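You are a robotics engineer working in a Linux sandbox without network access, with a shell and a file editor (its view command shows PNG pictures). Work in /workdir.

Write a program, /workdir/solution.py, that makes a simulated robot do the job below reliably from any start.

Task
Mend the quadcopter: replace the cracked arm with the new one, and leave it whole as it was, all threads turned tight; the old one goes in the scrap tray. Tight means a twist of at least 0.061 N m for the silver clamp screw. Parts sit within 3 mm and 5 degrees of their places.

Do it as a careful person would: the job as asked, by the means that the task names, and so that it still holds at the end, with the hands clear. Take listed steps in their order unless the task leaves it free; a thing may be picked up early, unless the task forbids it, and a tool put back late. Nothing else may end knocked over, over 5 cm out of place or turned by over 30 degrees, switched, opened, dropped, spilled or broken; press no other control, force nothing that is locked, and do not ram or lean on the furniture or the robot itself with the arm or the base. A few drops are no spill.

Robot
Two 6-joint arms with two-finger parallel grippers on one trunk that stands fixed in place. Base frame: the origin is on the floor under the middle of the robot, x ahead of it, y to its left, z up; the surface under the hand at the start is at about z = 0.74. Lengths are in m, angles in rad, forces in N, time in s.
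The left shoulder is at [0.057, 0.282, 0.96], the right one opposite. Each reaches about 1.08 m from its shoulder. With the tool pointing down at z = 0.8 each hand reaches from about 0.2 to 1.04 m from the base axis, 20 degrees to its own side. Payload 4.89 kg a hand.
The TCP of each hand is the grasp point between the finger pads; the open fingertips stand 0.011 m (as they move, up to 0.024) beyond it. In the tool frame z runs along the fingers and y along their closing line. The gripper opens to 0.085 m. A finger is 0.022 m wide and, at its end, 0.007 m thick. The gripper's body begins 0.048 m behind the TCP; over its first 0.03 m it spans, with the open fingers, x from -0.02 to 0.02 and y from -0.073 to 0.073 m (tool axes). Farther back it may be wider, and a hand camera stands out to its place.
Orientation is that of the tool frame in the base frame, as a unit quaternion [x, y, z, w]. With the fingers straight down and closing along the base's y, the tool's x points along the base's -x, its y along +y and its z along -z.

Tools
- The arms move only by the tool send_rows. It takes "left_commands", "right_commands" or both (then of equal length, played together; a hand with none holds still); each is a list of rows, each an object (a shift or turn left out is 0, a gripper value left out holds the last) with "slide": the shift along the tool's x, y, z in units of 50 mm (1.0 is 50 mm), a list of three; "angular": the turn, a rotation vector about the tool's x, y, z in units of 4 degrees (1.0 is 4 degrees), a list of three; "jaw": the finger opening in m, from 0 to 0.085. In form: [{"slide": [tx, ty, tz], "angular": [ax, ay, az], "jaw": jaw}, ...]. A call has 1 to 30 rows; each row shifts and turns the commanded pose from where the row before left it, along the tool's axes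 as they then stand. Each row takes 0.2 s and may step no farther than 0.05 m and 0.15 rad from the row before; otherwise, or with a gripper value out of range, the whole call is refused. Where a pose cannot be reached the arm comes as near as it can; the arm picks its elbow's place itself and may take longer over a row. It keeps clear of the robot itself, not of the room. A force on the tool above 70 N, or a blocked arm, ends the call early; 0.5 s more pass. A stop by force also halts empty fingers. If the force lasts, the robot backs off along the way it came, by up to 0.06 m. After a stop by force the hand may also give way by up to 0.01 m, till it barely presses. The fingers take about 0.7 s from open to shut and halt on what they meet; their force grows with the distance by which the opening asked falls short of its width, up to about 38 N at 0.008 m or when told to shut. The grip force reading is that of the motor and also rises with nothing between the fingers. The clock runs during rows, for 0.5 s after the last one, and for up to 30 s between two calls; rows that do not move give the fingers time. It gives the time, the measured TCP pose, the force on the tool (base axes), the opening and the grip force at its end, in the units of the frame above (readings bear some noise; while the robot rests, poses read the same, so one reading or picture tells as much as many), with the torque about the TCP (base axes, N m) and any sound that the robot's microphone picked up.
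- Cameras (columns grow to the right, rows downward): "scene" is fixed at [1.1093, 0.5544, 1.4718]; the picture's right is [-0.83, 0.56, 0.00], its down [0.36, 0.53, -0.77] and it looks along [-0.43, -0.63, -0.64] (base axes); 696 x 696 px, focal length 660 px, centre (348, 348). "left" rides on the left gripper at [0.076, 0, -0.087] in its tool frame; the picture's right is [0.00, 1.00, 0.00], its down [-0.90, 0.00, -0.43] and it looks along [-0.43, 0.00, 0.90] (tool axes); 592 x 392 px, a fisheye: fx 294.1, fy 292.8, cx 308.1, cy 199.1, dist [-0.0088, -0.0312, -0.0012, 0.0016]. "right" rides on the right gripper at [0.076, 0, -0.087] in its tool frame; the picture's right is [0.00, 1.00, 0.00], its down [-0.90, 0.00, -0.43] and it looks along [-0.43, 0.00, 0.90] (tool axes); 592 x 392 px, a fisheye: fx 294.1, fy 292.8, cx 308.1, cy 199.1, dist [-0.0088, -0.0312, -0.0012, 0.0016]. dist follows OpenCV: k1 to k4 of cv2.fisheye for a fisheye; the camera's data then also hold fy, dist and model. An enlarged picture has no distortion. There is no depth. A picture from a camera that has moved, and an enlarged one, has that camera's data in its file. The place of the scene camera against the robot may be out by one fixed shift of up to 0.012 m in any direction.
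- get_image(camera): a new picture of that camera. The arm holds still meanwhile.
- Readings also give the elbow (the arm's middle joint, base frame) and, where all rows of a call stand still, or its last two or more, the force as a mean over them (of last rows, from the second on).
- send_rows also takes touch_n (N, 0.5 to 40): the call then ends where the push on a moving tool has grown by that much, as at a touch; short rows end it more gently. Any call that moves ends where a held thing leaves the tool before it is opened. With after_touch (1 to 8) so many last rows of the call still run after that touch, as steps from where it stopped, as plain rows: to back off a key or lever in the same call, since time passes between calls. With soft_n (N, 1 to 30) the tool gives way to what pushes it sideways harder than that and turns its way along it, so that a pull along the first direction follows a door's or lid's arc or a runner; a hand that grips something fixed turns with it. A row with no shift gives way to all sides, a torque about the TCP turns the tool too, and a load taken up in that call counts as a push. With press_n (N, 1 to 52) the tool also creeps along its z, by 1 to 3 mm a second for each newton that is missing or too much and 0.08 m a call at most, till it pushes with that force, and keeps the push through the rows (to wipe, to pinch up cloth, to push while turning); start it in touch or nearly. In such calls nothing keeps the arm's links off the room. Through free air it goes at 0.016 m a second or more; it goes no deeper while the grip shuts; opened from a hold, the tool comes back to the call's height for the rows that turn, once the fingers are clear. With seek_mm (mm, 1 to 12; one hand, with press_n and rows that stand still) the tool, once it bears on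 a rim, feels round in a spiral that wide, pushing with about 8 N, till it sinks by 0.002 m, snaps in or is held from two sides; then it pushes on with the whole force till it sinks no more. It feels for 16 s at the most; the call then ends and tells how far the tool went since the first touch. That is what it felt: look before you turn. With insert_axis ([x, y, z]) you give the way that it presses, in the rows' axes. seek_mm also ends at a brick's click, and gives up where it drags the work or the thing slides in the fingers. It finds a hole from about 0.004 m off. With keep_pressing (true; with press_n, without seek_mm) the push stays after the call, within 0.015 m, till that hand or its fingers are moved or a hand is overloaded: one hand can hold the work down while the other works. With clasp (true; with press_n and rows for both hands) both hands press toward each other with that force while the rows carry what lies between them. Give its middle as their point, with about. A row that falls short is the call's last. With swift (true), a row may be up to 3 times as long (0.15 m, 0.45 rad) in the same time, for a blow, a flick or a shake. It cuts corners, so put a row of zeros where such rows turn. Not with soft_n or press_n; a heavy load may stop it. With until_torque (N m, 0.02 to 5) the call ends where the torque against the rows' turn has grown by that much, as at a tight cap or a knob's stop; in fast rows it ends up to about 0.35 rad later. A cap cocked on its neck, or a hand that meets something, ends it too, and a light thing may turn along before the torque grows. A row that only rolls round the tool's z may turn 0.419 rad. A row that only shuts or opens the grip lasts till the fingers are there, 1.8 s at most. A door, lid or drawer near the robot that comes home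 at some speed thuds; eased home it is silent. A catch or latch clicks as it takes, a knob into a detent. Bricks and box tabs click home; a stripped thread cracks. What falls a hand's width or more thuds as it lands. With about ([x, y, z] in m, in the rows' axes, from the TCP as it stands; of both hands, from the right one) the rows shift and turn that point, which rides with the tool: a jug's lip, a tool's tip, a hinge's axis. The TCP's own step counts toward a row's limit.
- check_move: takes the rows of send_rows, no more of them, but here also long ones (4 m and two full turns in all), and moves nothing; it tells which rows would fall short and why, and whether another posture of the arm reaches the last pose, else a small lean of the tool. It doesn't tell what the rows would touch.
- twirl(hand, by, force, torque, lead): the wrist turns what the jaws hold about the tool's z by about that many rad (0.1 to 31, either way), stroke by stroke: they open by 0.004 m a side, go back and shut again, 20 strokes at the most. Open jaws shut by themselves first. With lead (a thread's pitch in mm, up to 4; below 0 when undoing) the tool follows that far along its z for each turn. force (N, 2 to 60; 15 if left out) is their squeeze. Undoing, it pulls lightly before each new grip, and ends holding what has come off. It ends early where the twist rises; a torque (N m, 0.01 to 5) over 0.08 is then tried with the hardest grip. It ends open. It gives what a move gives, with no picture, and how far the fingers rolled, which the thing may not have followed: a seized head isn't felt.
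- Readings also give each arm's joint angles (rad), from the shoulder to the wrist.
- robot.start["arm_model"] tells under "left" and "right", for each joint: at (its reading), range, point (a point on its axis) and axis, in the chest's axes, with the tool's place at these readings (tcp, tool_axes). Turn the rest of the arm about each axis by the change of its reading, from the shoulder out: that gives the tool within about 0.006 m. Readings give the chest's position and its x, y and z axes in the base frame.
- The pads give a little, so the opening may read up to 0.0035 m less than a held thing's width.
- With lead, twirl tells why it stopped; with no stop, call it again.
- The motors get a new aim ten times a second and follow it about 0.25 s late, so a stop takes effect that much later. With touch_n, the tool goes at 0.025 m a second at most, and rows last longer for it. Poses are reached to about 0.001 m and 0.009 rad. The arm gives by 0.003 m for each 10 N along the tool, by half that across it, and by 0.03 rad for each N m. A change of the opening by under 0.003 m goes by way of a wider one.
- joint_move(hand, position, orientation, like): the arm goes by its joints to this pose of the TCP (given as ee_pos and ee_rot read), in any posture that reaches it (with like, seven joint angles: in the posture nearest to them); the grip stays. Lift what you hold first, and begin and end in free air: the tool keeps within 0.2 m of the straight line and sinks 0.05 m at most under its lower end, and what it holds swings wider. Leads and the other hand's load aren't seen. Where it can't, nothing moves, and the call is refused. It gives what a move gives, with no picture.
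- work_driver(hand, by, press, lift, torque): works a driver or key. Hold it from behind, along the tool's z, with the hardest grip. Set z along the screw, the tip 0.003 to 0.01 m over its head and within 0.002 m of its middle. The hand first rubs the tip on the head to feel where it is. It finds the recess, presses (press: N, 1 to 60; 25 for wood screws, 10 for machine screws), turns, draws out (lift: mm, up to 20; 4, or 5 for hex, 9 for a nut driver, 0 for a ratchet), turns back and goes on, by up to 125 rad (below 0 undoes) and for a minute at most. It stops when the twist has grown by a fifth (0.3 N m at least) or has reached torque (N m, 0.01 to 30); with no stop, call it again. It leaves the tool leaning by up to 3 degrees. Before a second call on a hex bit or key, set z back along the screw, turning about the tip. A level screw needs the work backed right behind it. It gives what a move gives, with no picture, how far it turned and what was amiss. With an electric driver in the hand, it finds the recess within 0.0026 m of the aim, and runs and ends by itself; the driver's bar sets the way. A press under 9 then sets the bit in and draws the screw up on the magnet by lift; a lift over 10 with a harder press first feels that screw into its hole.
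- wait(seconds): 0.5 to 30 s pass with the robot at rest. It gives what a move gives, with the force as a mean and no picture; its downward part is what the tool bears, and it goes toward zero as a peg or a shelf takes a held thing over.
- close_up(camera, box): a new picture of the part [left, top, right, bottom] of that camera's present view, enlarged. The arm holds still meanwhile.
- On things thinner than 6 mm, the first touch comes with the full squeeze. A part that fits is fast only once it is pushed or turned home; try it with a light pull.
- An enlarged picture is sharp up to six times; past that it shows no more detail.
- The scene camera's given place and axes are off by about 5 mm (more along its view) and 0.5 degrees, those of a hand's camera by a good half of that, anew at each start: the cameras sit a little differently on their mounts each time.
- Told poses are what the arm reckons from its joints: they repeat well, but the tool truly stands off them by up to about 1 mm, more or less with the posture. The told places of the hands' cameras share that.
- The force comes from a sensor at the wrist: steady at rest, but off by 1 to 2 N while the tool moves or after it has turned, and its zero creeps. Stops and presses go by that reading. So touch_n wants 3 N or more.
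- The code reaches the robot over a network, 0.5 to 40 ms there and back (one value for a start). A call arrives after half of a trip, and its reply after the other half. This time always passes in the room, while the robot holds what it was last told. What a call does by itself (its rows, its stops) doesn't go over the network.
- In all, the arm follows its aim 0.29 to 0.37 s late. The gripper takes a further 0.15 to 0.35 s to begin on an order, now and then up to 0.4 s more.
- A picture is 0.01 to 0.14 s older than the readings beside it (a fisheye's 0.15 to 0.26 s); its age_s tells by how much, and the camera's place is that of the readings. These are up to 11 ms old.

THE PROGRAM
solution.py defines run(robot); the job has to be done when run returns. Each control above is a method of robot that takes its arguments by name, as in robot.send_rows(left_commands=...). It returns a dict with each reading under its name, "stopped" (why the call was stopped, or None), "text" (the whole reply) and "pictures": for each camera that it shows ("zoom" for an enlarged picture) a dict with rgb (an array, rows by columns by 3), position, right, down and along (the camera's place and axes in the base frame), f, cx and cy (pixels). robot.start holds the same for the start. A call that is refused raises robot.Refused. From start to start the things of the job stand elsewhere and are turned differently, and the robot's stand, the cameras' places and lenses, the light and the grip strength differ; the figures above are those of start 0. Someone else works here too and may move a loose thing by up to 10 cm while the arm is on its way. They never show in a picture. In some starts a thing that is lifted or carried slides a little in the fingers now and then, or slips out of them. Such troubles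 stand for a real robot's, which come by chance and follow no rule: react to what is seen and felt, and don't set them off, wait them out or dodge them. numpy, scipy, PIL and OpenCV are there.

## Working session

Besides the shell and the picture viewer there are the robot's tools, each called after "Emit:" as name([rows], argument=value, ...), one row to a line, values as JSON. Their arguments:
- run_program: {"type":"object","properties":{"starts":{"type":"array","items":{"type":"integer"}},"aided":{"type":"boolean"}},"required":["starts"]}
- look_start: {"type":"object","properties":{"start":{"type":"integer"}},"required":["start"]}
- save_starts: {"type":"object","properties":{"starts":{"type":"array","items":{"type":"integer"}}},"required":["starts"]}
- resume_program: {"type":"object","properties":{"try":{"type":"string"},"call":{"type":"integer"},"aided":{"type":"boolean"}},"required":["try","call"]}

Start 0 reads:
clock: 0.0
left_ee_pos: [0.5472, 0.2738, 1.0176]
left_ee_rot: [0.0, 1.0, 0.0, 0.0]
left_ft_force: [0.0, 0.0, 0.0]
left_ft_torque: [0.0, 0.0, 0.0]
left_width: 0.0852
left_finger_force: 0.1
left_joint angles: [0.024, 0.045, 0.0, 1.85, 1.895, 1.571, 0.024]
left_elbow: [0.0791, 0.413, 1.385]
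right_ee_pos: [0.5233, -0.2005, 1.0819]
right_ee_rot: [0.0, 1.0, 0.0, 0.001]
right_ft_force: [0.0, 0.0, 0.0]
right_ft_torque: [0.0, 0.0, 0.0]
right_width: 0.0852
right_finger_force: 0.0
right_joint angles: [0.178, 0.017, 0.0, 1.71, 1.73, 1.571, 0.178]
right_elbow: [0.0659, -0.412, 1.385]
chest position: [-0.0001, -0.0001, 0.9602]
chest axes: [[1.0, -0.0002, 0.0], [0.0002, 1.0, 0.0], [0.0, 0.0, 1.0]]
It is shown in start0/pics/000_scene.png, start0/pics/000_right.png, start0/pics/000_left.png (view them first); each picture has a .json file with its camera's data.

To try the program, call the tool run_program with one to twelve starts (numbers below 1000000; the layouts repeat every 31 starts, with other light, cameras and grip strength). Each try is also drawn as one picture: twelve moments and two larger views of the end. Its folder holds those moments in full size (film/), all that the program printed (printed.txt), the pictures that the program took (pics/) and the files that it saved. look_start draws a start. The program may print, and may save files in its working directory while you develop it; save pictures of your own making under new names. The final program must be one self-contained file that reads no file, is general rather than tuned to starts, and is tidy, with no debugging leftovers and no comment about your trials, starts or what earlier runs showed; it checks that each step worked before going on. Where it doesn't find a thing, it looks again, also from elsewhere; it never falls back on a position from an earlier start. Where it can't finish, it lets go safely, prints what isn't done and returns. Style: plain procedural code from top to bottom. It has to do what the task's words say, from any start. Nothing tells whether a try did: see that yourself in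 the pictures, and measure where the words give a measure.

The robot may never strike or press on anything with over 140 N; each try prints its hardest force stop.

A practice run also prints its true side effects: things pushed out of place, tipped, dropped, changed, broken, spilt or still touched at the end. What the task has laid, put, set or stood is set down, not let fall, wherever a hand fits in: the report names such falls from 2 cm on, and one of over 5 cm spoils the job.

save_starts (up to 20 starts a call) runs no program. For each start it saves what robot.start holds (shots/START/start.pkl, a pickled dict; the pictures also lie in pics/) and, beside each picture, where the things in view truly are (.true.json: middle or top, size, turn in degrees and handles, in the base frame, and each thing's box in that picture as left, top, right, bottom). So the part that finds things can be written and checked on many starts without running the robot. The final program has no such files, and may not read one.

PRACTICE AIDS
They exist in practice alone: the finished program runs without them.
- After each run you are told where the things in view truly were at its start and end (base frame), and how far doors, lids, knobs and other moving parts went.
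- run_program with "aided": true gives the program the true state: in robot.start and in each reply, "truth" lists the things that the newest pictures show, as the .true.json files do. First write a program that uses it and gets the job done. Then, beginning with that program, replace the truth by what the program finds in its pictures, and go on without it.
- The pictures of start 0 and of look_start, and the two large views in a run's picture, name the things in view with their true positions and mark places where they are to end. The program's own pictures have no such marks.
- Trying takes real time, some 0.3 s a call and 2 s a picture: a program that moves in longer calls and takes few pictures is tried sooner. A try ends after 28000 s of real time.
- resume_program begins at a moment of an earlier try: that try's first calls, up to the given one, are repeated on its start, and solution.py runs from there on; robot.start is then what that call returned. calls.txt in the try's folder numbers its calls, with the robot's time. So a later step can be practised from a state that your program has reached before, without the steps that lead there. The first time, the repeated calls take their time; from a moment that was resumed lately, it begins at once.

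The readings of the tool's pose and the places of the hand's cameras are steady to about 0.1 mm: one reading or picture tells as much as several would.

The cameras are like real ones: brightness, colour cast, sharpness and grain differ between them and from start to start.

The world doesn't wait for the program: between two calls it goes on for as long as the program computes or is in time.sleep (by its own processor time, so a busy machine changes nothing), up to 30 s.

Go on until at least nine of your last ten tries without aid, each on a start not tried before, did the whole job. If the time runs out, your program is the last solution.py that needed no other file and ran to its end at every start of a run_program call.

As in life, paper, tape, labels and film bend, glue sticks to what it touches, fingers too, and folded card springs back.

```bash
cd /workdir; ls -laR . | head -50; cat start0/pics/*.json; nproc; free -g; python3 -c "import cv2, scipy, numpy; print(cv2.__version__, scipy.__version__, numpy.__version__)"; pip list 2>/dev/null
```

```text
.:
total 16
drwxr-xr-x  4 agent agent 4096 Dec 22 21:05 .
drwxr-xr-x 22 root  root  4096 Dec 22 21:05 ..
drwxr-xr-x  2 agent agent 4096 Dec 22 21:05 pics
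drwxr-xr-x  3 agent agent 4096 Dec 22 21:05 start0

./pics:
total 8
drwxr-xr-x 2 agent agent 4096 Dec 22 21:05 .
drwxr-xr-x 4 agent agent 4096 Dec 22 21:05 ..

./start0:
total 12
drwxr-xr-x 3 agent agent 4096 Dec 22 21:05 .
drwxr-xr-x 4 agent agent 4096 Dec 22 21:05 ..
drwxr-xr-x 2 agent agent 4096 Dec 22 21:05 pics

./start0/pics:
total 1360
drwxr-xr-x 2 agent agent   4096 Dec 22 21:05 .
drwxr-xr-x 3 agent agent   4096 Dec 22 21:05 ..
-rw-r--r-- 1 agent agent    271 Jan  1  1970 000_left.json
-rw-r--r-- 1 agent agent 299001 Jan  1  1970 000_left.png
-rw-r--r-- 1 agent agent    275 Jan  1  1970 000_right.json
-rw-r--r-- 1 agent agent 360959 Jan  1  1970 000_right.png
-rw-r--r-- 1 agent agent    198 Jan  1  1970 000_scene.json
-rw-r--r-- 1 agent agent 707636 Jan  1  1970 000_scene.png
{"position": [0.4703, 0.2735, 1.1053], "right": [-0.0009, 1.0, 0.0012], "down": [0.9026, 0.0003, 0.4307], "along": [0.4307, 0.0015, -0.9026], "f": 294.1, "cx": 308.1, "cy": 199.1, "fy": 292.8, "dist": [-0.0088, -0.0312, -0.0012, 0.0016], "model": "fisheye", "age_s": 0.2}{"position": [0.4459, -0.2014, 1.1693], "right": [-0.0004, 1.0, 0.0027], "down": [0.9018, -0.0007, 0.4321], "along": [0.4321, 0.0026, -0.9018], "f": 294.1, "cx": 308.1, "cy": 199.1, "fy": 292.8, "dist": [-0.0088, -0.0312, -0.0012, 0.0016], "model": "fisheye", "age_s": 0.193}{"position": [1.1093, 0.5544, 1.4718], "right": [-0.8267, 0.5626, 0.0], "down": [0.3611, 0.5306, -0.7668], "along": [-0.4314, -0.6339, -0.6419], "f": 660.2, "cx": 348.0, "cy": 348.0, "age_s": 0.073}2
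               total        used        free      shared  buff/cache   available
Mem:               3           0           3           0           0           3
Swap:              0           0           0
4.12.0 1.16.1 2.3.5
```

View /workdir/start0/pics/000_scene.png

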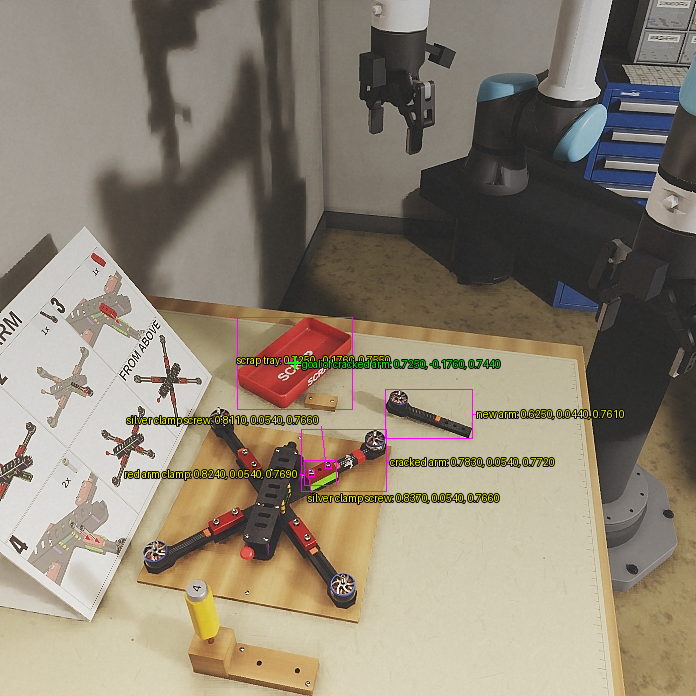

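View /workdir/start0/pics/000_right.png

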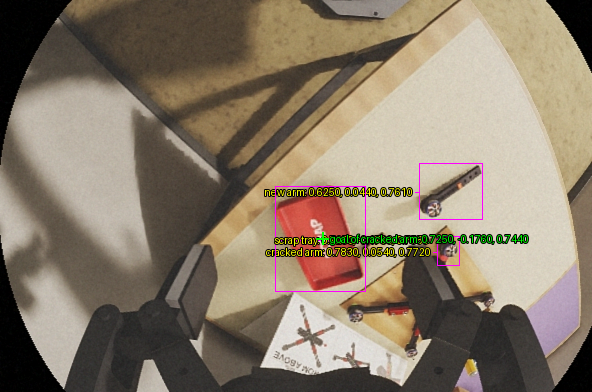

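View /workdir/start0/pics/000_left.png

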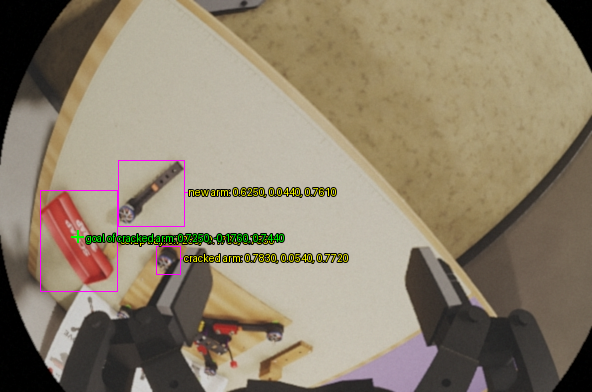

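Emit:
save_starts(starts=[0,1,2,3,4,5,6,7,8,9,10,11,12,13,14,15,16,17,18,19])

```text
shots/0: start.pkl, pics/000_scene.true.json, pics/000_right.true.json, pics/000_left.true.json
shots/1: start.pkl, pics/000_scene.true.json, pics/000_right.true.json, pics/000_left.true.json
shots/2: start.pkl, pics/000_scene.true.json, pics/000_right.true.json, pics/000_left.true.json
shots/3: start.pkl, pics/000_scene.true.json, pics/000_right.true.json, pics/000_left.true.json
shots/4: start.pkl, pics/000_scene.true.json, pics/000_right.true.json, pics/000_left.true.json
shots/5: start.pkl, pics/000_scene.true.json, pics/000_right.true.json, pics/000_left.true.json
shots/6: start.pkl, pics/000_scene.true.json, pics/000_right.true.json, pics/000_left.true.json
shots/7: start.pkl, pics/000_scene.true.json, pics/000_right.true.json, pics/000_left.true.json
shots/8: start.pkl, pics/000_scene.true.json, pics/000_right.true.json, pics/000_left.true.json
shots/9: start.pkl, pics/000_scene.true.json, pics/000_right.true.json, pics/000_left.true.json
shots/10: start.pkl, pics/000_scene.true.json, pics/000_right.true.json, pics/000_left.true.json
shots/11: start.pkl, pics/000_scene.true.json, pics/000_right.true.json, pics/000_left.true.json
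shots/12: start.pkl, pics/000_scene.true.json, pics/000_right.true.json, pics/000_left.true.json
shots/13: start.pkl, pics/000_scene.true.json, pics/000_right.true.json, pics/000_left.true.json
shots/14: start.pkl, pics/000_scene.true.json, pics/000_right.true.json, pics/000_left.true.json
shots/15: start.pkl, pics/000_scene.true.json, pics/000_right.true.json, pics/000_left.true.json
shots/16: start.pkl, pics/000_scene.true.json, pics/000_right.true.json, pics/000_left.true.json
shots/17: start.pkl, pics/000_scene.true.json, pics/000_right.true.json, pics/000_left.true.json
shots/18: start.pkl, pics/000_scene.true.json, pics/000_right.true.json, pics/000_left.true.json
shots/19: start.pkl, pics/000_scene.true.json, pics/000_right.true.json, pics/000_left.true.json
```

Emit:
save_starts(starts=[20,21,22,23,24,25,26,27,28,29,30])

```text
shots/20: start.pkl, pics/000_scene.true.json, pics/000_right.true.json, pics/000_left.true.json
shots/21: start.pkl, pics/000_scene.true.json, pics/000_right.true.json, pics/000_left.true.json
shots/22: start.pkl, pics/000_scene.true.json, pics/000_right.true.json, pics/000_left.true.json
shots/23: start.pkl, pics/000_scene.true.json, pics/000_right.true.json, pics/000_left.true.json
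shots/24: start.pkl, pics/000_scene.true.json, pics/000_right.true.json, pics/000_left.true.json
shots/25: start.pkl, pics/000_scene.true.json, pics/000_right.true.json, pics/000_left.true.json
shots/26: start.pkl, pics/000_scene.true.json, pics/000_right.true.json, pics/000_left.true.json
shots/27: start.pkl, pics/000_scene.true.json, pics/000_right.true.json, pics/000_left.true.json
shots/28: start.pkl, pics/000_scene.true.json, pics/000_right.true.json, pics/000_left.true.json
shots/29: start.pkl, pics/000_scene.true.json, pics/000_right.true.json, pics/000_left.true.json
shots/30: start.pkl, pics/000_scene.true.json, pics/000_right.true.json, pics/000_left.true.json
```

```bash
cd /workdir; ls shots/0 shots/0/pics; cat shots/0/pics/000_scene.true.json; echo; python3 -c "
import pickle
d=pickle.load(open('shots/0/start.pkl','rb'))
for k,v in d.items():
    if k=='pictures':
        for c,p in v.items(): print(c,{a:(b if a!='rgb' else b.shape) for a,b in p.items()})
    else: print(k,':',v)
"
```

```text
shots/0:
pics
start.pkl

shots/0/pics:
000_left.json
000_left.png
000_left.true.json
000_right.json
000_right.png
000_right.true.json
000_scene.json
000_scene.png
000_scene.true.json
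{"time_s": 0.0, "things": [{"name": "new arm", "centre": [0.625, 0.044, 0.761], "size": [0.132, 0.028, 0.052], "yaw": -56.0, "tilt": 6, "foot_top_z": [0.729, 0.794], "box": [385, 389, 472, 438]}, {"name": "red arm clamp", "centre": [0.824, 0.054, 0.769], "size": [0.042, 0.016, 0.011], "yaw": 180.0, "tilt": 0, "foot_top_z": [0.764, 0.775], "box": [304, 460, 336, 485]}, {"name": "silver clamp screw", "centre": [0.837, 0.054, 0.766], "size": [0.008, 0.008, 0.027], "yaw": -135.0, "tilt": 0, "foot_top_z": [0.753, 0.78], "box": [308, 469, 314, 476]}, {"name": "silver clamp screw", "centre": [0.811, 0.054, 0.766], "size": [0.008, 0.008, 0.027], "yaw": -135.0, "tilt": 0, "foot_top_z": [0.753, 0.78], "box": [325, 461, 331, 468]}, {"name": "cracked arm", "centre": [0.783, 0.054, 0.772], "size": [0.132, 0.028, 0.052], "yaw": 180.0, "tilt": 0, "foot_top_z": [0.746, 0.798], "box": [301, 429, 386, 491]}, {"name": "scrap tray", "top": [0.725, -0.176, 0.744], "size": [0.176, 0.092], "yaw": -160.0}, {"name": "scrap tray", "centre": [0.725, -0.176, 0.755], "size": [0.185, 0.1, 0.03], "yaw": -160.0, "tilt": 0, "foot_top_z": [0.74, 0.77], "box": [237, 317, 352, 409]}]}
stopped : None
text : clock: 0.0
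left_ee_pos: [0.5472, 0.2738, 1.0176]
left_ee_rot: [0.0, 1.0, 0.0, 0.0]
left_ft_force: [0.0, 0.0, 0.0]
left_ft_torque: [0.0, 0.0, 0.0]
left_width: 0.0852
left_finger_force: 0.1
left_joint angles: [0.024, 0.045, 0.0, 1.85, 1.895, 1.571, 0.024]
left_elbow: [0.0791, 0.413, 1.385]
right_ee_pos: [0.5233, -0.2005, 1.0819]
right_ee_rot: [0.0, 1.0, 0.0, 0.001]
right_ft_force: [0.0, 0.0, 0.0]
right_ft_torque: [0.0, 0.0, 0.0]
right_width: 0.0852
right_finger_force: 0.0
right_joint angles: [0.178, 0.017, 0.0, 1.71, 1.73, 1.571, 0.178]
right_elbow: [0.0659, -0.412, 1.385]
chest position: [-0.0001, -0.0001, 0.9602]
chest axes: [[1.0, -0.0002, 0.0], [0.0002, 1.0, 0.0], [0.0, 0.0, 1.0]]
clock : 0.0
left_ee_pos : [0.5472, 0.2738, 1.0176]
left_ee_rot : [0.0, 1.0, 0.0, 0.0]
left_ft_force : [0.0, 0.0, 0.0]
left_ft_torque : [0.0, 0.0, 0.0]
left_width : 0.0852
left_finger_force : 0.1
left_joint angles : [0.024, 0.045, 0.0, 1.85, 1.895, 1.571, 0.024]
left_elbow : [0.0791, 0.413, 1.385]
right_ee_pos : [0.5233, -0.2005, 1.0819]
right_ee_rot : [0.0, 1.0, 0.0, 0.001]
right_ft_force : [0.0, 0.0, 0.0]
right_ft_torque : [0.0, 0.0, 0.0]
right_width : 0.0852
right_finger_force : 0.0
right_joint angles : [0.178, 0.017, 0.0, 1.71, 1.73, 1.571, 0.178]
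right_elbow : [0.0659, -0.412, 1.385]
chest position : [-0.0001, -0.0001, 0.9602]
chest axes : [[1.0, -0.0002, 0.0], [0.0002, 1.0, 0.0], [0.0, 0.0, 1.0]]
scene {'position': array([1.1093, 0.5544, 1.4718]), 'right': array([-0.8267,  0.5626,  0.    ]), 'down': array([ 0.3611,  0.5306, -0.7668]), 'along': array([-0.4314, -0.6339, -0.6419]), 'f': 660.2, 'cx': 348.0, 'cy': 348.0, 'age_s': 0.073, 'rgb': (696, 696, 3)}
right {'position': array([ 0.4459, -0.2014,  1.1693]), 'right': array([-4.0e-04,  1.0e+00,  2.7e-03]), 'down': array([ 9.018e-01, -7.000e-04,  4.321e-01]), 'along': array([ 0.4321,  0.0026, -0.9018]), 'f': 294.1, 'cx': 308.1, 'cy': 199.1, 'fy': 292.8, 'dist': array([-0.0088, -0.0312, -0.0012,  0.0016]), 'model': 'fisheye', 'age_s': 0.193, 'rgb': (392, 592, 3)}
left {'position': array([0.4703, 0.2735, 1.1053]), 'right': array([-9.0e-04,  1.0e+00,  1.2e-03]), 'down': array([9.026e-01, 3.000e-04, 4.307e-01]), 'along': array([ 0.4307,  0.0015, -0.9026]), 'f': 294.1, 'cx': 308.1, 'cy': 199.1, 'fy': 292.8, 'dist': array([-0.0088, -0.0312, -0.0012,  0.0016]), 'model': 'fisheye', 'age_s': 0.2, 'rgb': (392, 592, 3)}
arm_model : {'left': {'at': [0.02426, 0.04485, 0.0, 1.85022, 1.89455, 1.5701, 0.02461], 'range': [[-2.96706, 2.96706], [-1.65806, 1.95477], [0.0, 0.0], [0.03491, 2.86234], [-1.15192, 4.76475], [-2.96706, 2.96706], [-3.05433, 3.05433]], 'point': [[0.06, 0.42, 0.0], [0.0566, 0.282, 0.0], [0.0566, 0.282, 0.0], [0.0789, 0.4125, 0.4246], [0.4503, 0.4035, 0.2997], [0.4473, 0.2765, 0.2997], [0.5472, 0.274, 0.1997]], 'axis': [[0.0, 0.0, -1.0], [0.0243, 0.9997, 0.0], [0.0, 0.0, 0.0], [0.0243, 0.9997, 0.0], [-0.0243, -0.9997, 0.0], [0.9997, -0.0243, -0.0004], [0.0004, 0.0007, 1.0]], 'slides': [False, False, False, False, False, False, False], 'tcp': [0.5471, 0.2739, 0.0576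], 'tool_axes': [[-1.0, -0.0003, 0.0004], [-0.0003, 1.0, -0.0007], [-0.0004, -0.0007, -1.0]]}, 'right': {'at': [0.17767, 0.01693, 0.0, 1.71042, 1.7291, 1.57062, 0.17767], 'range': [[-2.96706, 2.96706], [-1.65806, 1.95477], [0.0, 0.0], [0.03491, 2.86234], [-1.15192, 4.76475], [-2.96706, 2.96706], [-3.05433, 3.05433]], 'point': [[0.06, -0.42, 0.0], [0.0356, -0.2842, 0.0], [0.0356, -0.2842, 0.0], [0.0658, -0.4118, 0.4249], [0.447, -0.3434, 0.3638], [0.4245, -0.2184, 0.3638], [0.5231, -0.2007, 0.264]], 'axis': [[0.0, 0.0, 1.0], [-0.1768, 0.9843, 0.0], [0.0, 0.0, 0.0], [-0.1768, 0.9843, 0.0], [0.1768, -0.9843, 0.0], [-0.9842, -0.1768, -0.0019], [0.0018, 0.0005, -1.0]], 'slides': [False, False, False, False, False, False, False], 'tcp': [0.5234, -0.2006, 0.122], 'tool_axes': [[-1.0, 0.0, -0.0018], [0.0, 1.0, 0.0005], [0.0018, 0.0005, -1.0]]}}
```

```bash
cd /workdir; mkdir -p dev; cat > dev/overview.py <<'E'
import pickle, json, numpy as np, cv2
ims=[]
for s in range(31):
    d=pickle.load(open(f'shots/{s}/start.pkl','rb'))
    t=json.load(open(f'shots/{s}/pics/000_scene.true.json'))
    print(s, 'cam',d['pictures']['scene']['position'], 'L',d['left_ee_pos'],'R',d['right_ee_pos'], d['chest position'])
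    for th in t['things']:
        if 'centre' in th: print('    ',th['name'],th['centre'],th['size'],th['yaw'],th['tilt'],th['foot_top_z'])
    im=d['pictures']['scene']['rgb'][:,:,::-1].copy()
    cv2.putText(im,str(s),(10,40),0,1.4,(0,0,255),3)
    ims.append(im)
while len(ims)%6: ims.append(ims[0]*0)
for k in range(0,len(ims),6):
    cv2.imwrite(f'dev/ov{k//6}.png',np.vstack([np.hstack(ims[k:k+3]),np.hstack(ims[k+3:k+6])]))
E
python3 dev/overview.py
```

```text
0 cam [1.1093 0.5544 1.4718] L [0.5472, 0.2738, 1.0176] R [0.5233, -0.2005, 1.0819] [-0.0001, -0.0001, 0.9602]
     new arm [0.625, 0.044, 0.761] [0.132, 0.028, 0.052] -56.0 6 [0.729, 0.794]
     red arm clamp [0.824, 0.054, 0.769] [0.042, 0.016, 0.011] 180.0 0 [0.764, 0.775]
     silver clamp screw [0.837, 0.054, 0.766] [0.008, 0.008, 0.027] -135.0 0 [0.753, 0.78]
     silver clamp screw [0.811, 0.054, 0.766] [0.008, 0.008, 0.027] -135.0 0 [0.753, 0.78]
     cracked arm [0.783, 0.054, 0.772] [0.132, 0.028, 0.052] 180.0 0 [0.746, 0.798]
     scrap tray [0.725, -0.176, 0.755] [0.185, 0.1, 0.03] -160.0 0 [0.74, 0.77]
1 cam [ 0.1921 -0.0904  1.5585] L [0.6105, 0.3223, 1.0865] R [0.6554, -0.2691, 1.0541] [-0.0, 0.0, 0.9598]
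     new arm [0.668, -0.058, 0.761] [0.132, 0.028, 0.052] 40.0 6 [0.729, 0.794]
     red arm clamp [0.859, 0.09, 0.769] [0.042, 0.016, 0.011] 180.0 0 [0.764, 0.775]
     cracked arm [0.818, 0.09, 0.772] [0.132, 0.028, 0.052] 180.0 0 [0.746, 0.798]
     scrap tray [0.805, -0.21, 0.755] [0.185, 0.1, 0.03] 163.0 0 [0.74, 0.77]
2 cam [0.7265 0.6546 1.5473] L [0.5845, 0.3447, 1.0149] R [0.5345, -0.1689, 1.068] [0.0, -0.0002, 0.9599]
     new arm [0.732, -0.048, 0.766] [0.132, 0.028, 0.052] -134.0 0 [0.74, 0.792]
     red arm clamp [0.859, 0.09, 0.769] [0.042, 0.016, 0.011] 180.0 0 [0.764, 0.775]
     silver clamp screw [0.872, 0.09, 0.766] [0.008, 0.008, 0.027] -135.0 0 [0.753, 0.78]
     silver clamp screw [0.846, 0.09, 0.766] [0.008, 0.008, 0.027] -135.0 0 [0.753, 0.78]
     cracked arm [0.818, 0.09, 0.772] [0.132, 0.028, 0.052] 180.0 0 [0.746, 0.798]
     scrap tray [0.762, -0.162, 0.755] [0.185, 0.1, 0.03] -136.0 0 [0.74, 0.77]
3 cam [0.8674 1.0027 1.5515] L [0.5936, 0.2329, 1.1028] R [0.5242, -0.1978, 1.0992] [0.0001, 0.0001, 0.96]
     new arm [0.603, -0.125, 0.761] [0.132, 0.028, 0.052] 72.0 6 [0.729, 0.794]
     red arm clamp [0.859, 0.019, 0.769] [0.042, 0.016, 0.011] 180.0 0 [0.764, 0.775]
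     silver clamp screw [0.872, 0.019, 0.766] [0.008, 0.008, 0.027] -135.0 0 [0.753, 0.78]
     silver clamp screw [0.846, 0.019, 0.766] [0.008, 0.008, 0.027] -135.0 0 [0.753, 0.78]
     cracked arm [0.818, 0.019, 0.772] [0.132, 0.028, 0.052] 180.0 0 [0.746, 0.798]
     scrap tray [0.796, -0.206, 0.755] [0.185, 0.1, 0.03] -130.0 0 [0.74, 0.77]
4 cam [0.8091 0.7007 1.4445] L [0.6497, 0.3243, 1.0041] R [0.5277, -0.1882, 1.0109] [-0.0, 0.0, 0.96]
     new arm [0.684, -0.041, 0.761] [0.132, 0.028, 0.052] 3.0 6 [0.729, 0.794]
     red arm clamp [0.859, 0.09, 0.769] [0.042, 0.016, 0.011] 180.0 0 [0.764, 0.775]
     silver clamp screw [0.872, 0.09, 0.766] [0.008, 0.008, 0.027] -135.0 0 [0.753, 0.78]
     silver clamp screw [0.846, 0.09, 0.766] [0.008, 0.008, 0.027] -135.0 0 [0.753, 0.78]
     cracked arm [0.818, 0.09, 0.772] [0.132, 0.028, 0.052] 180.0 0 [0.746, 0.798]
     scrap tray [0.776, -0.145, 0.755] [0.185, 0.1, 0.03] -139.0 0 [0.74, 0.77]
     long-range quadcopter [0.928, 0.09, 0.778] [0.257, 0.257, 0.064] -135.0 0 [0.746, 0.81]
5 cam [0.9072 0.7897 1.8751] L [0.5117, 0.229, 1.0891] R [0.5064, -0.2401, 1.0828] [-0.0001, 0.0002, 0.9599]
     new arm [0.638, -0.054, 0.761] [0.132, 0.028, 0.052] -176.0 6 [0.729, 0.794]
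     red arm clamp [0.859, 0.019, 0.769] [0.042, 0.016, 0.011] 180.0 0 [0.764, 0.775]
     silver clamp screw [0.872, 0.019, 0.766] [0.008, 0.008, 0.027] -135.0 0 [0.753, 0.78]
     silver clamp screw [0.846, 0.019, 0.766] [0.008, 0.008, 0.027] -135.0 0 [0.753, 0.78]
     cracked arm [0.818, 0.019, 0.772] [0.132, 0.028, 0.052] 180.0 0 [0.746, 0.798]
     scrap tray [0.771, -0.216, 0.755] [0.185, 0.1, 0.03] -151.0 0 [0.74, 0.77]
6 cam [0.9547 0.6489 1.5377] L [0.6833, 0.3595, 1.0243] R [0.6373, -0.1612, 1.03] [-0.0, 0.0001, 0.9599]
     new arm [0.638, 0.006, 0.761] [0.132, 0.028, 0.052] -51.0 6 [0.729, 0.794]
     red arm clamp [0.895, 0.125, 0.769] [0.042, 0.016, 0.011] 180.0 0 [0.764, 0.775]
     silver clamp screw [0.908, 0.125, 0.766] [0.008, 0.008, 0.027] -135.0 0 [0.753, 0.78]
     silver clamp screw [0.882, 0.125, 0.766] [0.008, 0.008, 0.027] -135.0 0 [0.753, 0.78]
     cracked arm [0.854, 0.125, 0.772] [0.132, 0.028, 0.052] 180.0 0 [0.746, 0.798]
     scrap tray [0.777, -0.119, 0.755] [0.185, 0.1, 0.03] -121.0 0 [0.74, 0.77]
7 cam [-0.1652 -0.0602  1.7897] L [0.6933, 0.3219, 1.0256] R [0.5112, -0.2291, 1.054] [-0.0001, 0.0, 0.9601]
     new arm [0.623, -0.002, 0.761] [0.132, 0.028, 0.052] -114.0 6 [0.729, 0.794]
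     red arm clamp [0.824, 0.054, 0.769] [0.042, 0.016, 0.011] 180.0 0 [0.764, 0.775]
     cracked arm [0.783, 0.054, 0.772] [0.132, 0.028, 0.052] 180.0 0 [0.746, 0.798]
     scrap tray [0.76, -0.175, 0.755] [0.185, 0.1, 0.03] 26.0 0 [0.74, 0.77]
     yellow hex driver [1.045, 0.192, 0.815] [0.026, 0.023, 0.143] -135.0 0 [0.744, 0.887]
     long-range quadcopter [0.893, 0.054, 0.778] [0.257, 0.257, 0.064] -135.0 0 [0.746, 0.81]
8 cam [0.9409 0.4369 1.6224] L [0.5984, 0.2721, 1.0415] R [0.5812, -0.2814, 1.0536] [0.0001, 0.0, 0.96]
     new arm [0.629, -0.016, 0.761] [0.132, 0.028, 0.052] 120.0 6 [0.729, 0.794]
     red arm clamp [0.824, 0.054, 0.769] [0.042, 0.016, 0.011] 180.0 0 [0.764, 0.775]
     silver clamp screw [0.837, 0.054, 0.766] [0.008, 0.008, 0.027] -135.0 0 [0.753, 0.78]
     silver clamp screw [0.811, 0.054, 0.766] [0.008, 0.008, 0.027] -135.0 0 [0.753, 0.78]
     cracked arm [0.783, 0.054, 0.772] [0.132, 0.028, 0.052] 180.0 0 [0.746, 0.798]
     scrap tray [0.793, -0.19, 0.755] [0.185, 0.1, 0.03] -135.0 0 [0.74, 0.77]
9 cam [ 0.1854 -0.5949  1.3332] L [0.7083, 0.2629, 0.9957] R [0.6552, -0.2855, 1.0704] [-0.0, -0.0001, 0.96]
     new arm [0.635, -0.092, 0.761] [0.132, 0.028, 0.052] 142.0 6 [0.729, 0.794]
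     red arm clamp [0.644, 0.071, 0.769] [0.042, 0.016, 0.011] -135.0 0 [0.764, 0.775]
     silver clamp screw [0.653, 0.08, 0.766] [0.008, 0.008, 0.027] -90.0 0 [0.753, 0.78]
     silver clamp screw [0.635, 0.062, 0.766] [0.008, 0.008, 0.027] -90.0 0 [0.753, 0.78]
     cracked arm [0.615, 0.042, 0.772] [0.132, 0.028, 0.052] -135.0 0 [0.746, 0.798]
     yellow hex driver [0.703, 0.325, 0.815] [0.026, 0.023, 0.143] -90.0 0 [0.744, 0.887]
     long-range quadcopter [0.693, 0.12, 0.778] [0.257, 0.257, 0.064] -90.0 0 [0.746, 0.81]
     leaflet [0.954, 0.12, 0.873] [0.42, 0.193, 0.265] -88.0 0 [0.74, 1.005]
     scrap tray [0.767, -0.132, 0.755] [0.185, 0.1, 0.03] -89.0 0 [0.74, 0.77]
     contact board [0.738, 0.595, 0.749] [0.142, 0.028, 0.018] 88.0 0 [0.74, 0.758]
     white cell collar [0.673, 0.595, 0.744] [0.142, 0.028, 0.009] -87.0 0 [0.74, 0.749]
10 cam [0.2589 0.0139 2.0289] L [0.5739, 0.3104, 1.0911] R [0.6819, -0.2492, 1.0404] [0.0, 0.0001, 0.9601]
     new arm [0.65, -0.105, 0.766] [0.132, 0.028, 0.052] 71.0 0 [0.74, 0.792]
     red arm clamp [0.644, 0.071, 0.769] [0.042, 0.016, 0.011] -135.0 0 [0.764, 0.775]
     silver clamp screw [0.653, 0.08, 0.766] [0.008, 0.008, 0.027] -90.0 0 [0.753, 0.78]
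     silver clamp screw [0.635, 0.062, 0.766] [0.008, 0.008, 0.027] -90.0 0 [0.753, 0.78]
     cracked arm [0.615, 0.042, 0.772] [0.132, 0.028, 0.052] -135.0 0 [0.746, 0.798]
     yellow hex driver [0.703, 0.325, 0.815] [0.026, 0.023, 0.143] -90.0 0 [0.744, 0.887]
     scrap tray [0.784, -0.132, 0.755] [0.185, 0.1, 0.03] -93.0 0 [0.74, 0.77]
     long-range quadcopter [0.693, 0.12, 0.778] [0.257, 0.257, 0.064] -90.0 0 [0.746, 0.81]
11 cam [ 0.2523 -0.3846  1.5773] L [0.6745, 0.4053, 1.0166] R [0.5836, -0.2541, 1.0733] [-0.0, 0.0, 0.96]
     new arm [0.514, -0.175, 0.761] [0.132, 0.028, 0.052] -171.0 6 [0.729, 0.794]
     red arm clamp [0.594, 0.121, 0.769] [0.042, 0.016, 0.011] -135.0 0 [0.764, 0.775]
     silver clamp screw [0.603, 0.13, 0.766] [0.008, 0.008, 0.027] -90.0 0 [0.753, 0.78]
     silver clamp screw [0.585, 0.112, 0.766] [0.008, 0.008, 0.027] -90.0 0 [0.753, 0.78]
     cracked arm [0.565, 0.092, 0.772] [0.132, 0.028, 0.052] -135.0 0 [0.746, 0.798]
     yellow hex driver [0.653, 0.375, 0.815] [0.026, 0.023, 0.143] -90.0 0 [0.744, 0.887]
     long-range quadcopter [0.643, 0.17, 0.778] [0.257, 0.257, 0.064] -90.0 0 [0.746, 0.81]
     contact board [0.688, 0.645, 0.749] [0.142, 0.028, 0.018] 88.0 0 [0.74, 0.758]
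     white cell collar [0.623, 0.645, 0.744] [0.142, 0.028, 0.009] -87.0 0 [0.74, 0.749]
     leaflet [0.907, 0.174, 0.873] [0.42, 0.193, 0.265] -88.0 0 [0.74, 1.005]
     scrap tray [0.734, -0.09, 0.755] [0.185, 0.1, 0.03] -90.0 0 [0.74, 0.77]
12 cam [ 0.2374 -0.0157  1.6065] L [0.6596, 0.3114, 1.0275] R [0.5334, -0.1715, 1.0166] [0.0001, -0.0002, 0.9597]
     new arm [0.657, -0.077, 0.766] [0.132, 0.028, 0.052] -179.0 0 [0.74, 0.792]
     red arm clamp [0.824, 0.054, 0.769] [0.042, 0.016, 0.011] 180.0 0 [0.764, 0.775]
     silver clamp screw [0.837, 0.054, 0.766] [0.008, 0.008, 0.027] -135.0 0 [0.753, 0.78]
     silver clamp screw [0.811, 0.054, 0.766] [0.008, 0.008, 0.027] -135.0 0 [0.753, 0.78]
     cracked arm [0.783, 0.054, 0.772] [0.132, 0.028, 0.052] 180.0 0 [0.746, 0.798]
     scrap tray [0.779, -0.189, 0.755] [0.185, 0.1, 0.03] -143.0 0 [0.74, 0.77]
     yellow hex driver [1.045, 0.192, 0.815] [0.026, 0.023, 0.143] -135.0 0 [0.744, 0.887]
     long-range quadcopter [0.893, 0.054, 0.778] [0.257, 0.257, 0.064] -135.0 0 [0.746, 0.81]
13 cam [1.1016 0.604  1.3238] L [0.538, 0.1574, 1.0134] R [0.6968, -0.2678, 1.0068] [-0.0001, 0.0001, 0.96]
     new arm [0.638, -0.128, 0.766] [0.132, 0.028, 0.052] -170.0 0 [0.74, 0.792]
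     red arm clamp [0.789, 0.019, 0.769] [0.042, 0.016, 0.011] 180.0 0 [0.764, 0.775]
     silver clamp screw [0.802, 0.019, 0.766] [0.008, 0.008, 0.027] -135.0 0 [0.753, 0.78]
     silver clamp screw [0.776, 0.019, 0.766] [0.008, 0.008, 0.027] -135.0 0 [0.753, 0.78]
     cracked arm [0.748, 0.019, 0.772] [0.132, 0.028, 0.052] 180.0 0 [0.746, 0.798]
     scrap tray [0.731, -0.218, 0.755] [0.185, 0.1, 0.03] -135.0 0 [0.74, 0.77]
     leaflet [1.035, -0.174, 0.873] [0.42, 0.193, 0.265] -137.0 0 [0.74, 1.005]
     long-range quadcopter [0.858, 0.019, 0.778] [0.257, 0.257, 0.064] -135.0 0 [0.746, 0.81]
14 cam [-0.0482  0.0549  1.8434] L [0.5015, 0.25, 1.1005] R [0.5828, -0.1297, 1.0834] [-0.0002, -0.0001, 0.9599]
     new arm [0.703, 0.005, 0.761] [0.132, 0.028, 0.052] -7.0 6 [0.729, 0.794]
     red arm clamp [0.895, 0.125, 0.769] [0.042, 0.016, 0.011] 180.0 0 [0.764, 0.775]
     silver clamp screw [0.882, 0.125, 0.766] [0.008, 0.008, 0.027] -135.0 0 [0.753, 0.78]
     cracked arm [0.854, 0.125, 0.772] [0.132, 0.028, 0.052] 180.0 0 [0.746, 0.798]
     scrap tray [0.827, -0.098, 0.755] [0.185, 0.1, 0.03] 43.0 0 [0.74, 0.77]
15 cam [0.7498 0.6733 1.5073] L [0.6271, 0.3723, 1.0991] R [0.6082, -0.1769, 1.0291] [-0.0001, 0.0002, 0.9599]
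     new arm [0.76, 0.001, 0.761] [0.132, 0.028, 0.052] -33.0 6 [0.729, 0.794]
     red arm clamp [0.859, 0.09, 0.769] [0.042, 0.016, 0.011] 180.0 0 [0.764, 0.775]
     silver clamp screw [0.872, 0.09, 0.766] [0.008, 0.008, 0.027] -135.0 0 [0.753, 0.78]
     silver clamp screw [0.846, 0.09, 0.766] [0.008, 0.008, 0.027] -135.0 0 [0.753, 0.78]
     cracked arm [0.818, 0.09, 0.772] [0.132, 0.028, 0.052] 180.0 0 [0.746, 0.798]
     scrap tray [0.789, -0.179, 0.755] [0.185, 0.1, 0.03] -132.0 0 [0.74, 0.77]
16 cam [0.9915 0.4068 1.5759] L [0.705, 0.3003, 1.0342] R [0.647, -0.2744, 1.0574] [0.0, 0.0, 0.96]
     new arm [0.608, -0.085, 0.761] [0.132, 0.028, 0.052] -60.0 6 [0.729, 0.794]
     red arm clamp [0.824, 0.054, 0.769] [0.042, 0.016, 0.011] 180.0 0 [0.764, 0.775]
     silver clamp screw [0.837, 0.054, 0.766] [0.008, 0.008, 0.027] -135.0 0 [0.753, 0.78]
     silver clamp screw [0.811, 0.054, 0.766] [0.008, 0.008, 0.027] -135.0 0 [0.753, 0.78]
     cracked arm [0.783, 0.054, 0.772] [0.132, 0.028, 0.052] 180.0 0 [0.746, 0.798]
     scrap tray [0.762, -0.191, 0.755] [0.185, 0.1, 0.03] -148.0 0 [0.74, 0.77]
     yellow hex driver [1.045, 0.192, 0.815] [0.026, 0.023, 0.143] -135.0 0 [0.744, 0.887]
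     long-range quadcopter [0.893, 0.054, 0.778] [0.257, 0.257, 0.064] -135.0 0 [0.746, 0.81]
17 cam [1.0025 0.5856 1.5491] L [0.5631, 0.2323, 1.036] R [0.6616, -0.2191, 1.0172] [0.0001, -0.0002, 0.96]
     new arm [0.698, -0.036, 0.761] [0.132, 0.028, 0.052] -27.0 6 [0.729, 0.794]
     red arm clamp [0.895, 0.125, 0.769] [0.042, 0.016, 0.011] 180.0 0 [0.764, 0.775]
     silver clamp screw [0.908, 0.125, 0.766] [0.008, 0.008, 0.027] -135.0 0 [0.753, 0.78]
     silver clamp screw [0.882, 0.125, 0.766] [0.008, 0.008, 0.027] -135.0 0 [0.753, 0.78]
     cracked arm [0.854, 0.125, 0.772] [0.132, 0.028, 0.052] 180.0 0 [0.746, 0.798]
     scrap tray [0.844, -0.123, 0.755] [0.185, 0.1, 0.03] -135.0 0 [0.74, 0.77]
18 cam [1.0741 0.7734 1.4548] L [0.6503, 0.3649, 1.0111] R [0.6403, -0.1786, 1.0213] [-0.0, -0.0, 0.9598]
     new arm [0.686, 0.053, 0.761] [0.132, 0.028, 0.052] 121.0 6 [0.729, 0.794]
     red arm clamp [0.859, 0.09, 0.769] [0.042, 0.016, 0.011] 180.0 0 [0.764, 0.775]
     silver clamp screw [0.872, 0.09, 0.766] [0.008, 0.008, 0.027] -135.0 0 [0.753, 0.78]
     silver clamp screw [0.846, 0.09, 0.766] [0.008, 0.008, 0.027] -135.0 0 [0.753, 0.78]
     cracked arm [0.818, 0.09, 0.772] [0.132, 0.028, 0.052] 180.0 0 [0.746, 0.798]
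     scrap tray [0.796, -0.186, 0.755] [0.185, 0.1, 0.03] -112.0 0 [0.74, 0.77]
19 cam [0.6639 0.5583 1.5034] L [0.5886, 0.1383, 1.0335] R [0.5458, -0.2972, 1.0857] [-0.0, -0.0001, 0.96]
     new arm [0.619, -0.074, 0.761] [0.132, 0.028, 0.052] 16.0 6 [0.729, 0.794]
     red arm clamp [0.824, -0.016, 0.769] [0.042, 0.016, 0.011] 180.0 0 [0.764, 0.775]
     silver clamp screw [0.837, -0.016, 0.766] [0.008, 0.008, 0.027] -135.0 0 [0.753, 0.78]
     silver clamp screw [0.811, -0.016, 0.766] [0.008, 0.008, 0.027] -135.0 0 [0.753, 0.78]
     cracked arm [0.783, -0.016, 0.772] [0.132, 0.028, 0.052] 180.0 0 [0.746, 0.798]
     scrap tray [0.748, -0.249, 0.755] [0.185, 0.1, 0.03] -145.0 0 [0.74, 0.77]
     long-range quadcopter [0.893, -0.016, 0.778] [0.257, 0.257, 0.064] -135.0 0 [0.746, 0.81]
20 cam [1.0254 0.6165 1.3768] L [0.6449, 0.1841, 1.0665] R [0.5916, -0.2439, 1.0127] [0.0001, 0.0, 0.96]
     new arm [0.664, -0.105, 0.761] [0.132, 0.028, 0.052] 96.0 6 [0.729, 0.794]
     red arm clamp [0.859, 0.019, 0.769] [0.042, 0.016, 0.011] 180.0 0 [0.764, 0.775]
     silver clamp screw [0.872, 0.019, 0.766] [0.008, 0.008, 0.027] -135.0 0 [0.753, 0.78]
     silver clamp screw [0.846, 0.019, 0.766] [0.008, 0.008, 0.027] -135.0 0 [0.753, 0.78]
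     cracked arm [0.818, 0.019, 0.772] [0.132, 0.028, 0.052] 180.0 0 [0.746, 0.798]
     scrap tray [0.789, -0.219, 0.755] [0.185, 0.1, 0.03] -135.0 0 [0.74, 0.77]
21 cam [1.1505 0.6006 1.466 ] L [0.613, 0.2576, 1.0414] R [0.5288, -0.1852, 1.0356] [-0.0001, 0.0, 0.9598]
     new arm [0.687, -0.065, 0.761] [0.132, 0.028, 0.052] 78.0 6 [0.729, 0.794]
     red arm clamp [0.859, 0.09, 0.769] [0.042, 0.016, 0.011] 180.0 0 [0.764, 0.775]
     silver clamp screw [0.872, 0.09, 0.766] [0.008, 0.008, 0.027] -135.0 0 [0.753, 0.78]
     silver clamp screw [0.846, 0.09, 0.766] [0.008, 0.008, 0.027] -135.0 0 [0.753, 0.78]
     cracked arm [0.818, 0.09, 0.772] [0.132, 0.028, 0.052] 180.0 0 [0.746, 0.798]
     scrap tray [0.778, -0.162, 0.755] [0.185, 0.1, 0.03] -145.0 0 [0.74, 0.77]
22 cam [0.2359 0.6949 1.3809] L [0.6352, 0.3686, 1.0765] R [0.5352, -0.1688, 1.0123] [0.0001, 0.0001, 0.9599]
     new arm [0.583, -0.125, 0.761] [0.132, 0.028, 0.052] 95.0 6 [0.729, 0.794]
     red arm clamp [0.644, 0.071, 0.769] [0.042, 0.016, 0.011] -135.0 0 [0.764, 0.775]
     silver clamp screw [0.653, 0.08, 0.766] [0.008, 0.008, 0.027] -90.0 0 [0.753, 0.78]
     silver clamp screw [0.635, 0.062, 0.766] [0.008, 0.008, 0.027] -90.0 0 [0.753, 0.78]
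     cracked arm [0.615, 0.042, 0.772] [0.132, 0.028, 0.052] -135.0 0 [0.746, 0.798]
     yellow hex driver [0.703, 0.325, 0.815] [0.026, 0.023, 0.143] -90.0 0 [0.744, 0.887]
     scrap tray [0.758, -0.134, 0.755] [0.185, 0.1, 0.03] -101.0 0 [0.74, 0.77]
     long-range quadcopter [0.693, 0.12, 0.778] [0.257, 0.257, 0.064] -90.0 0 [0.746, 0.81]
     white cell collar [0.673, 0.595, 0.744] [0.142, 0.028, 0.009] -87.0 0 [0.74, 0.749]
     contact board [0.738, 0.595, 0.749] [0.142, 0.028, 0.018] 88.0 0 [0.74, 0.758]
23 cam [1.0899 0.663  1.3953] L [0.7159, 0.3462, 1.0115] R [0.5726, -0.2305, 1.0552] [-0.0001, -0.0, 0.9601]
     new arm [0.635, -0.044, 0.761] [0.132, 0.028, 0.052] -82.0 6 [0.729, 0.794]
     red arm clamp [0.859, 0.09, 0.769] [0.042, 0.016, 0.011] 180.0 0 [0.764, 0.775]
     silver clamp screw [0.872, 0.09, 0.766] [0.008, 0.008, 0.027] -135.0 0 [0.753, 0.78]
     silver clamp screw [0.846, 0.09, 0.766] [0.008, 0.008, 0.027] -135.0 0 [0.753, 0.78]
     cracked arm [0.818, 0.09, 0.772] [0.132, 0.028, 0.052] 180.0 0 [0.746, 0.798]
     scrap tray [0.774, -0.173, 0.755] [0.185, 0.1, 0.03] -120.0 0 [0.74, 0.77]
     yellow hex driver [1.081, 0.227, 0.815] [0.026, 0.023, 0.143] -135.0 0 [0.744, 0.887]
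     long-range quadcopter [0.928, 0.09, 0.778] [0.257, 0.257, 0.064] -135.0 0 [0.746, 0.81]
24 cam [0.9311 0.4232 1.6112] L [0.5368, 0.1625, 1.0078] R [0.5076, -0.2387, 1.0344] [-0.0, -0.0001, 0.9599]
     new arm [0.67, -0.133, 0.761] [0.132, 0.028, 0.052] 43.0 6 [0.729, 0.794]
     red arm clamp [0.824, 0.054, 0.769] [0.042, 0.016, 0.011] 180.0 0 [0.764, 0.775]
     silver clamp screw [0.837, 0.054, 0.766] [0.008, 0.008, 0.027] -135.0 0 [0.753, 0.78]
     silver clamp screw [0.811, 0.054, 0.766] [0.008, 0.008, 0.027] -135.0 0 [0.753, 0.78]
     cracked arm [0.783, 0.054, 0.772] [0.132, 0.028, 0.052] 180.0 0 [0.746, 0.798]
     scrap tray [0.765, -0.205, 0.755] [0.185, 0.1, 0.03] -134.0 0 [0.74, 0.77]
25 cam [0.8975 0.3869 1.5692] L [0.6453, 0.238, 1.0622] R [0.5589, -0.2461, 1.0925] [-0.0001, 0.0, 0.9599]
     new arm [0.621, -0.086, 0.766] [0.132, 0.028, 0.052] 164.0 0 [0.74, 0.792]
     red arm clamp [0.789, 0.019, 0.769] [0.042, 0.016, 0.011] 180.0 0 [0.764, 0.775]
     silver clamp screw [0.802, 0.019, 0.766] [0.008, 0.008, 0.027] -135.0 0 [0.753, 0.78]
     silver clamp screw [0.776, 0.019, 0.766] [0.008, 0.008, 0.027] -135.0 0 [0.753, 0.78]
     cracked arm [0.748, 0.019, 0.772] [0.132, 0.028, 0.052] 180.0 0 [0.746, 0.798]
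     scrap tray [0.694, -0.225, 0.755] [0.185, 0.1, 0.03] -143.0 0 [0.74, 0.77]
     yellow hex driver [1.01, 0.157, 0.815] [0.026, 0.023, 0.143] -135.0 0 [0.744, 0.887]
     long-range quadcopter [0.858, 0.019, 0.778] [0.257, 0.257, 0.064] -135.0 0 [0.746, 0.81]
26 cam [ 0.1477 -0.1024  1.4295] L [0.6292, 0.2741, 1.0609] R [0.6248, -0.1514, 1.053] [0.0001, 0.0001, 0.96]
     new arm [0.78, 0.005, 0.766] [0.132, 0.028, 0.052] -63.0 0 [0.74, 0.792]
     red arm clamp [0.895, 0.125, 0.769] [0.042, 0.016, 0.011] 180.0 0 [0.764, 0.775]
     silver clamp screw [0.908, 0.125, 0.766] [0.008, 0.008, 0.027] -135.0 0 [0.753, 0.78]
     silver clamp screw [0.882, 0.125, 0.766] [0.008, 0.008, 0.027] -135.0 0 [0.753, 0.78]
     cracked arm [0.854, 0.125, 0.772] [0.132, 0.028, 0.052] 180.0 0 [0.746, 0.798]
     scrap tray [0.844, -0.123, 0.755] [0.185, 0.1, 0.03] -135.0 0 [0.74, 0.77]
27 cam [ 0.1173 -0.1256  1.4696] L [0.5508, 0.3099, 1.0884] R [0.6721, -0.2241, 1.0531] [-0.0, 0.0001, 0.9599]
     new arm [0.736, -0.011, 0.766] [0.132, 0.028, 0.052] -177.0 0 [0.74, 0.792]
     red arm clamp [0.895, 0.125, 0.769] [0.042, 0.016, 0.011] 180.0 0 [0.764, 0.775]
     cracked arm [0.854, 0.125, 0.772] [0.132, 0.028, 0.052] 180.0 0 [0.746, 0.798]
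     scrap tray [0.818, -0.162, 0.755] [0.185, 0.1, 0.03] -135.0 0 [0.74, 0.77]
28 cam [ 0.1806 -0.0309  1.498 ] L [0.6589, 0.2502, 1.0885] R [0.6103, -0.1756, 1.0111] [-0.0001, -0.0, 0.96]
     new arm [0.703, 0.002, 0.761] [0.132, 0.028, 0.052] -1.0 6 [0.729, 0.794]
     red arm clamp [0.859, 0.09, 0.769] [0.042, 0.016, 0.011] 180.0 0 [0.764, 0.775]
     silver clamp screw [0.872, 0.09, 0.766] [0.008, 0.008, 0.027] -135.0 0 [0.753, 0.78]
     silver clamp screw [0.846, 0.09, 0.766] [0.008, 0.008, 0.027] -135.0 0 [0.753, 0.78]
     cracked arm [0.818, 0.09, 0.772] [0.132, 0.028, 0.052] 180.0 0 [0.746, 0.798]
     scrap tray [0.796, -0.154, 0.755] [0.185, 0.1, 0.03] -142.0 0 [0.74, 0.77]
29 cam [1.0596 0.503  1.464 ] L [0.6717, 0.2169, 1.0069] R [0.5612, -0.2115, 1.0047] [-0.0, -0.0001, 0.9601]
     new arm [0.57, -0.118, 0.761] [0.132, 0.028, 0.052] -7.0 6 [0.729, 0.794]
     red arm clamp [0.789, 0.019, 0.769] [0.042, 0.016, 0.011] -180.0 0 [0.764, 0.775]
     silver clamp screw [0.802, 0.019, 0.766] [0.008, 0.008, 0.027] -135.0 0 [0.753, 0.78]
     silver clamp screw [0.776, 0.019, 0.766] [0.008, 0.008, 0.027] -135.0 0 [0.753, 0.78]
     cracked arm [0.748, 0.019, 0.772] [0.132, 0.028, 0.052] -180.0 0 [0.746, 0.798]
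     scrap tray [0.731, -0.22, 0.755] [0.185, 0.1, 0.03] -132.0 0 [0.74, 0.77]
     long-range quadcopter [0.858, 0.019, 0.778] [0.257, 0.257, 0.064] -135.0 0 [0.746, 0.81]
     yellow hex driver [1.01, 0.157, 0.815] [0.026, 0.023, 0.143] -135.0 0 [0.744, 0.887]
30 cam [0.925  0.7493 1.8939] L [0.6829, 0.4009, 1.0752] R [0.5412, -0.1466, 1.0939] [0.0, 0.0001, 0.9599]
     new arm [0.685, -0.014, 0.761] [0.132, 0.028, 0.052] 71.0 6 [0.729, 0.794]
     red arm clamp [0.859, 0.09, 0.769] [0.042, 0.016, 0.011] 180.0 0 [0.764, 0.775]
     silver clamp screw [0.872, 0.09, 0.766] [0.008, 0.008, 0.027] -135.0 0 [0.753, 0.78]
     silver clamp screw [0.846, 0.09, 0.766] [0.008, 0.008, 0.027] -135.0 0 [0.753, 0.78]
     cracked arm [0.818, 0.09, 0.772] [0.132, 0.028, 0.052] 180.0 0 [0.746, 0.798]
     scrap tray [0.757, -0.17, 0.755] [0.185, 0.1, 0.03] -128.0 0 [0.74, 0.77]
```

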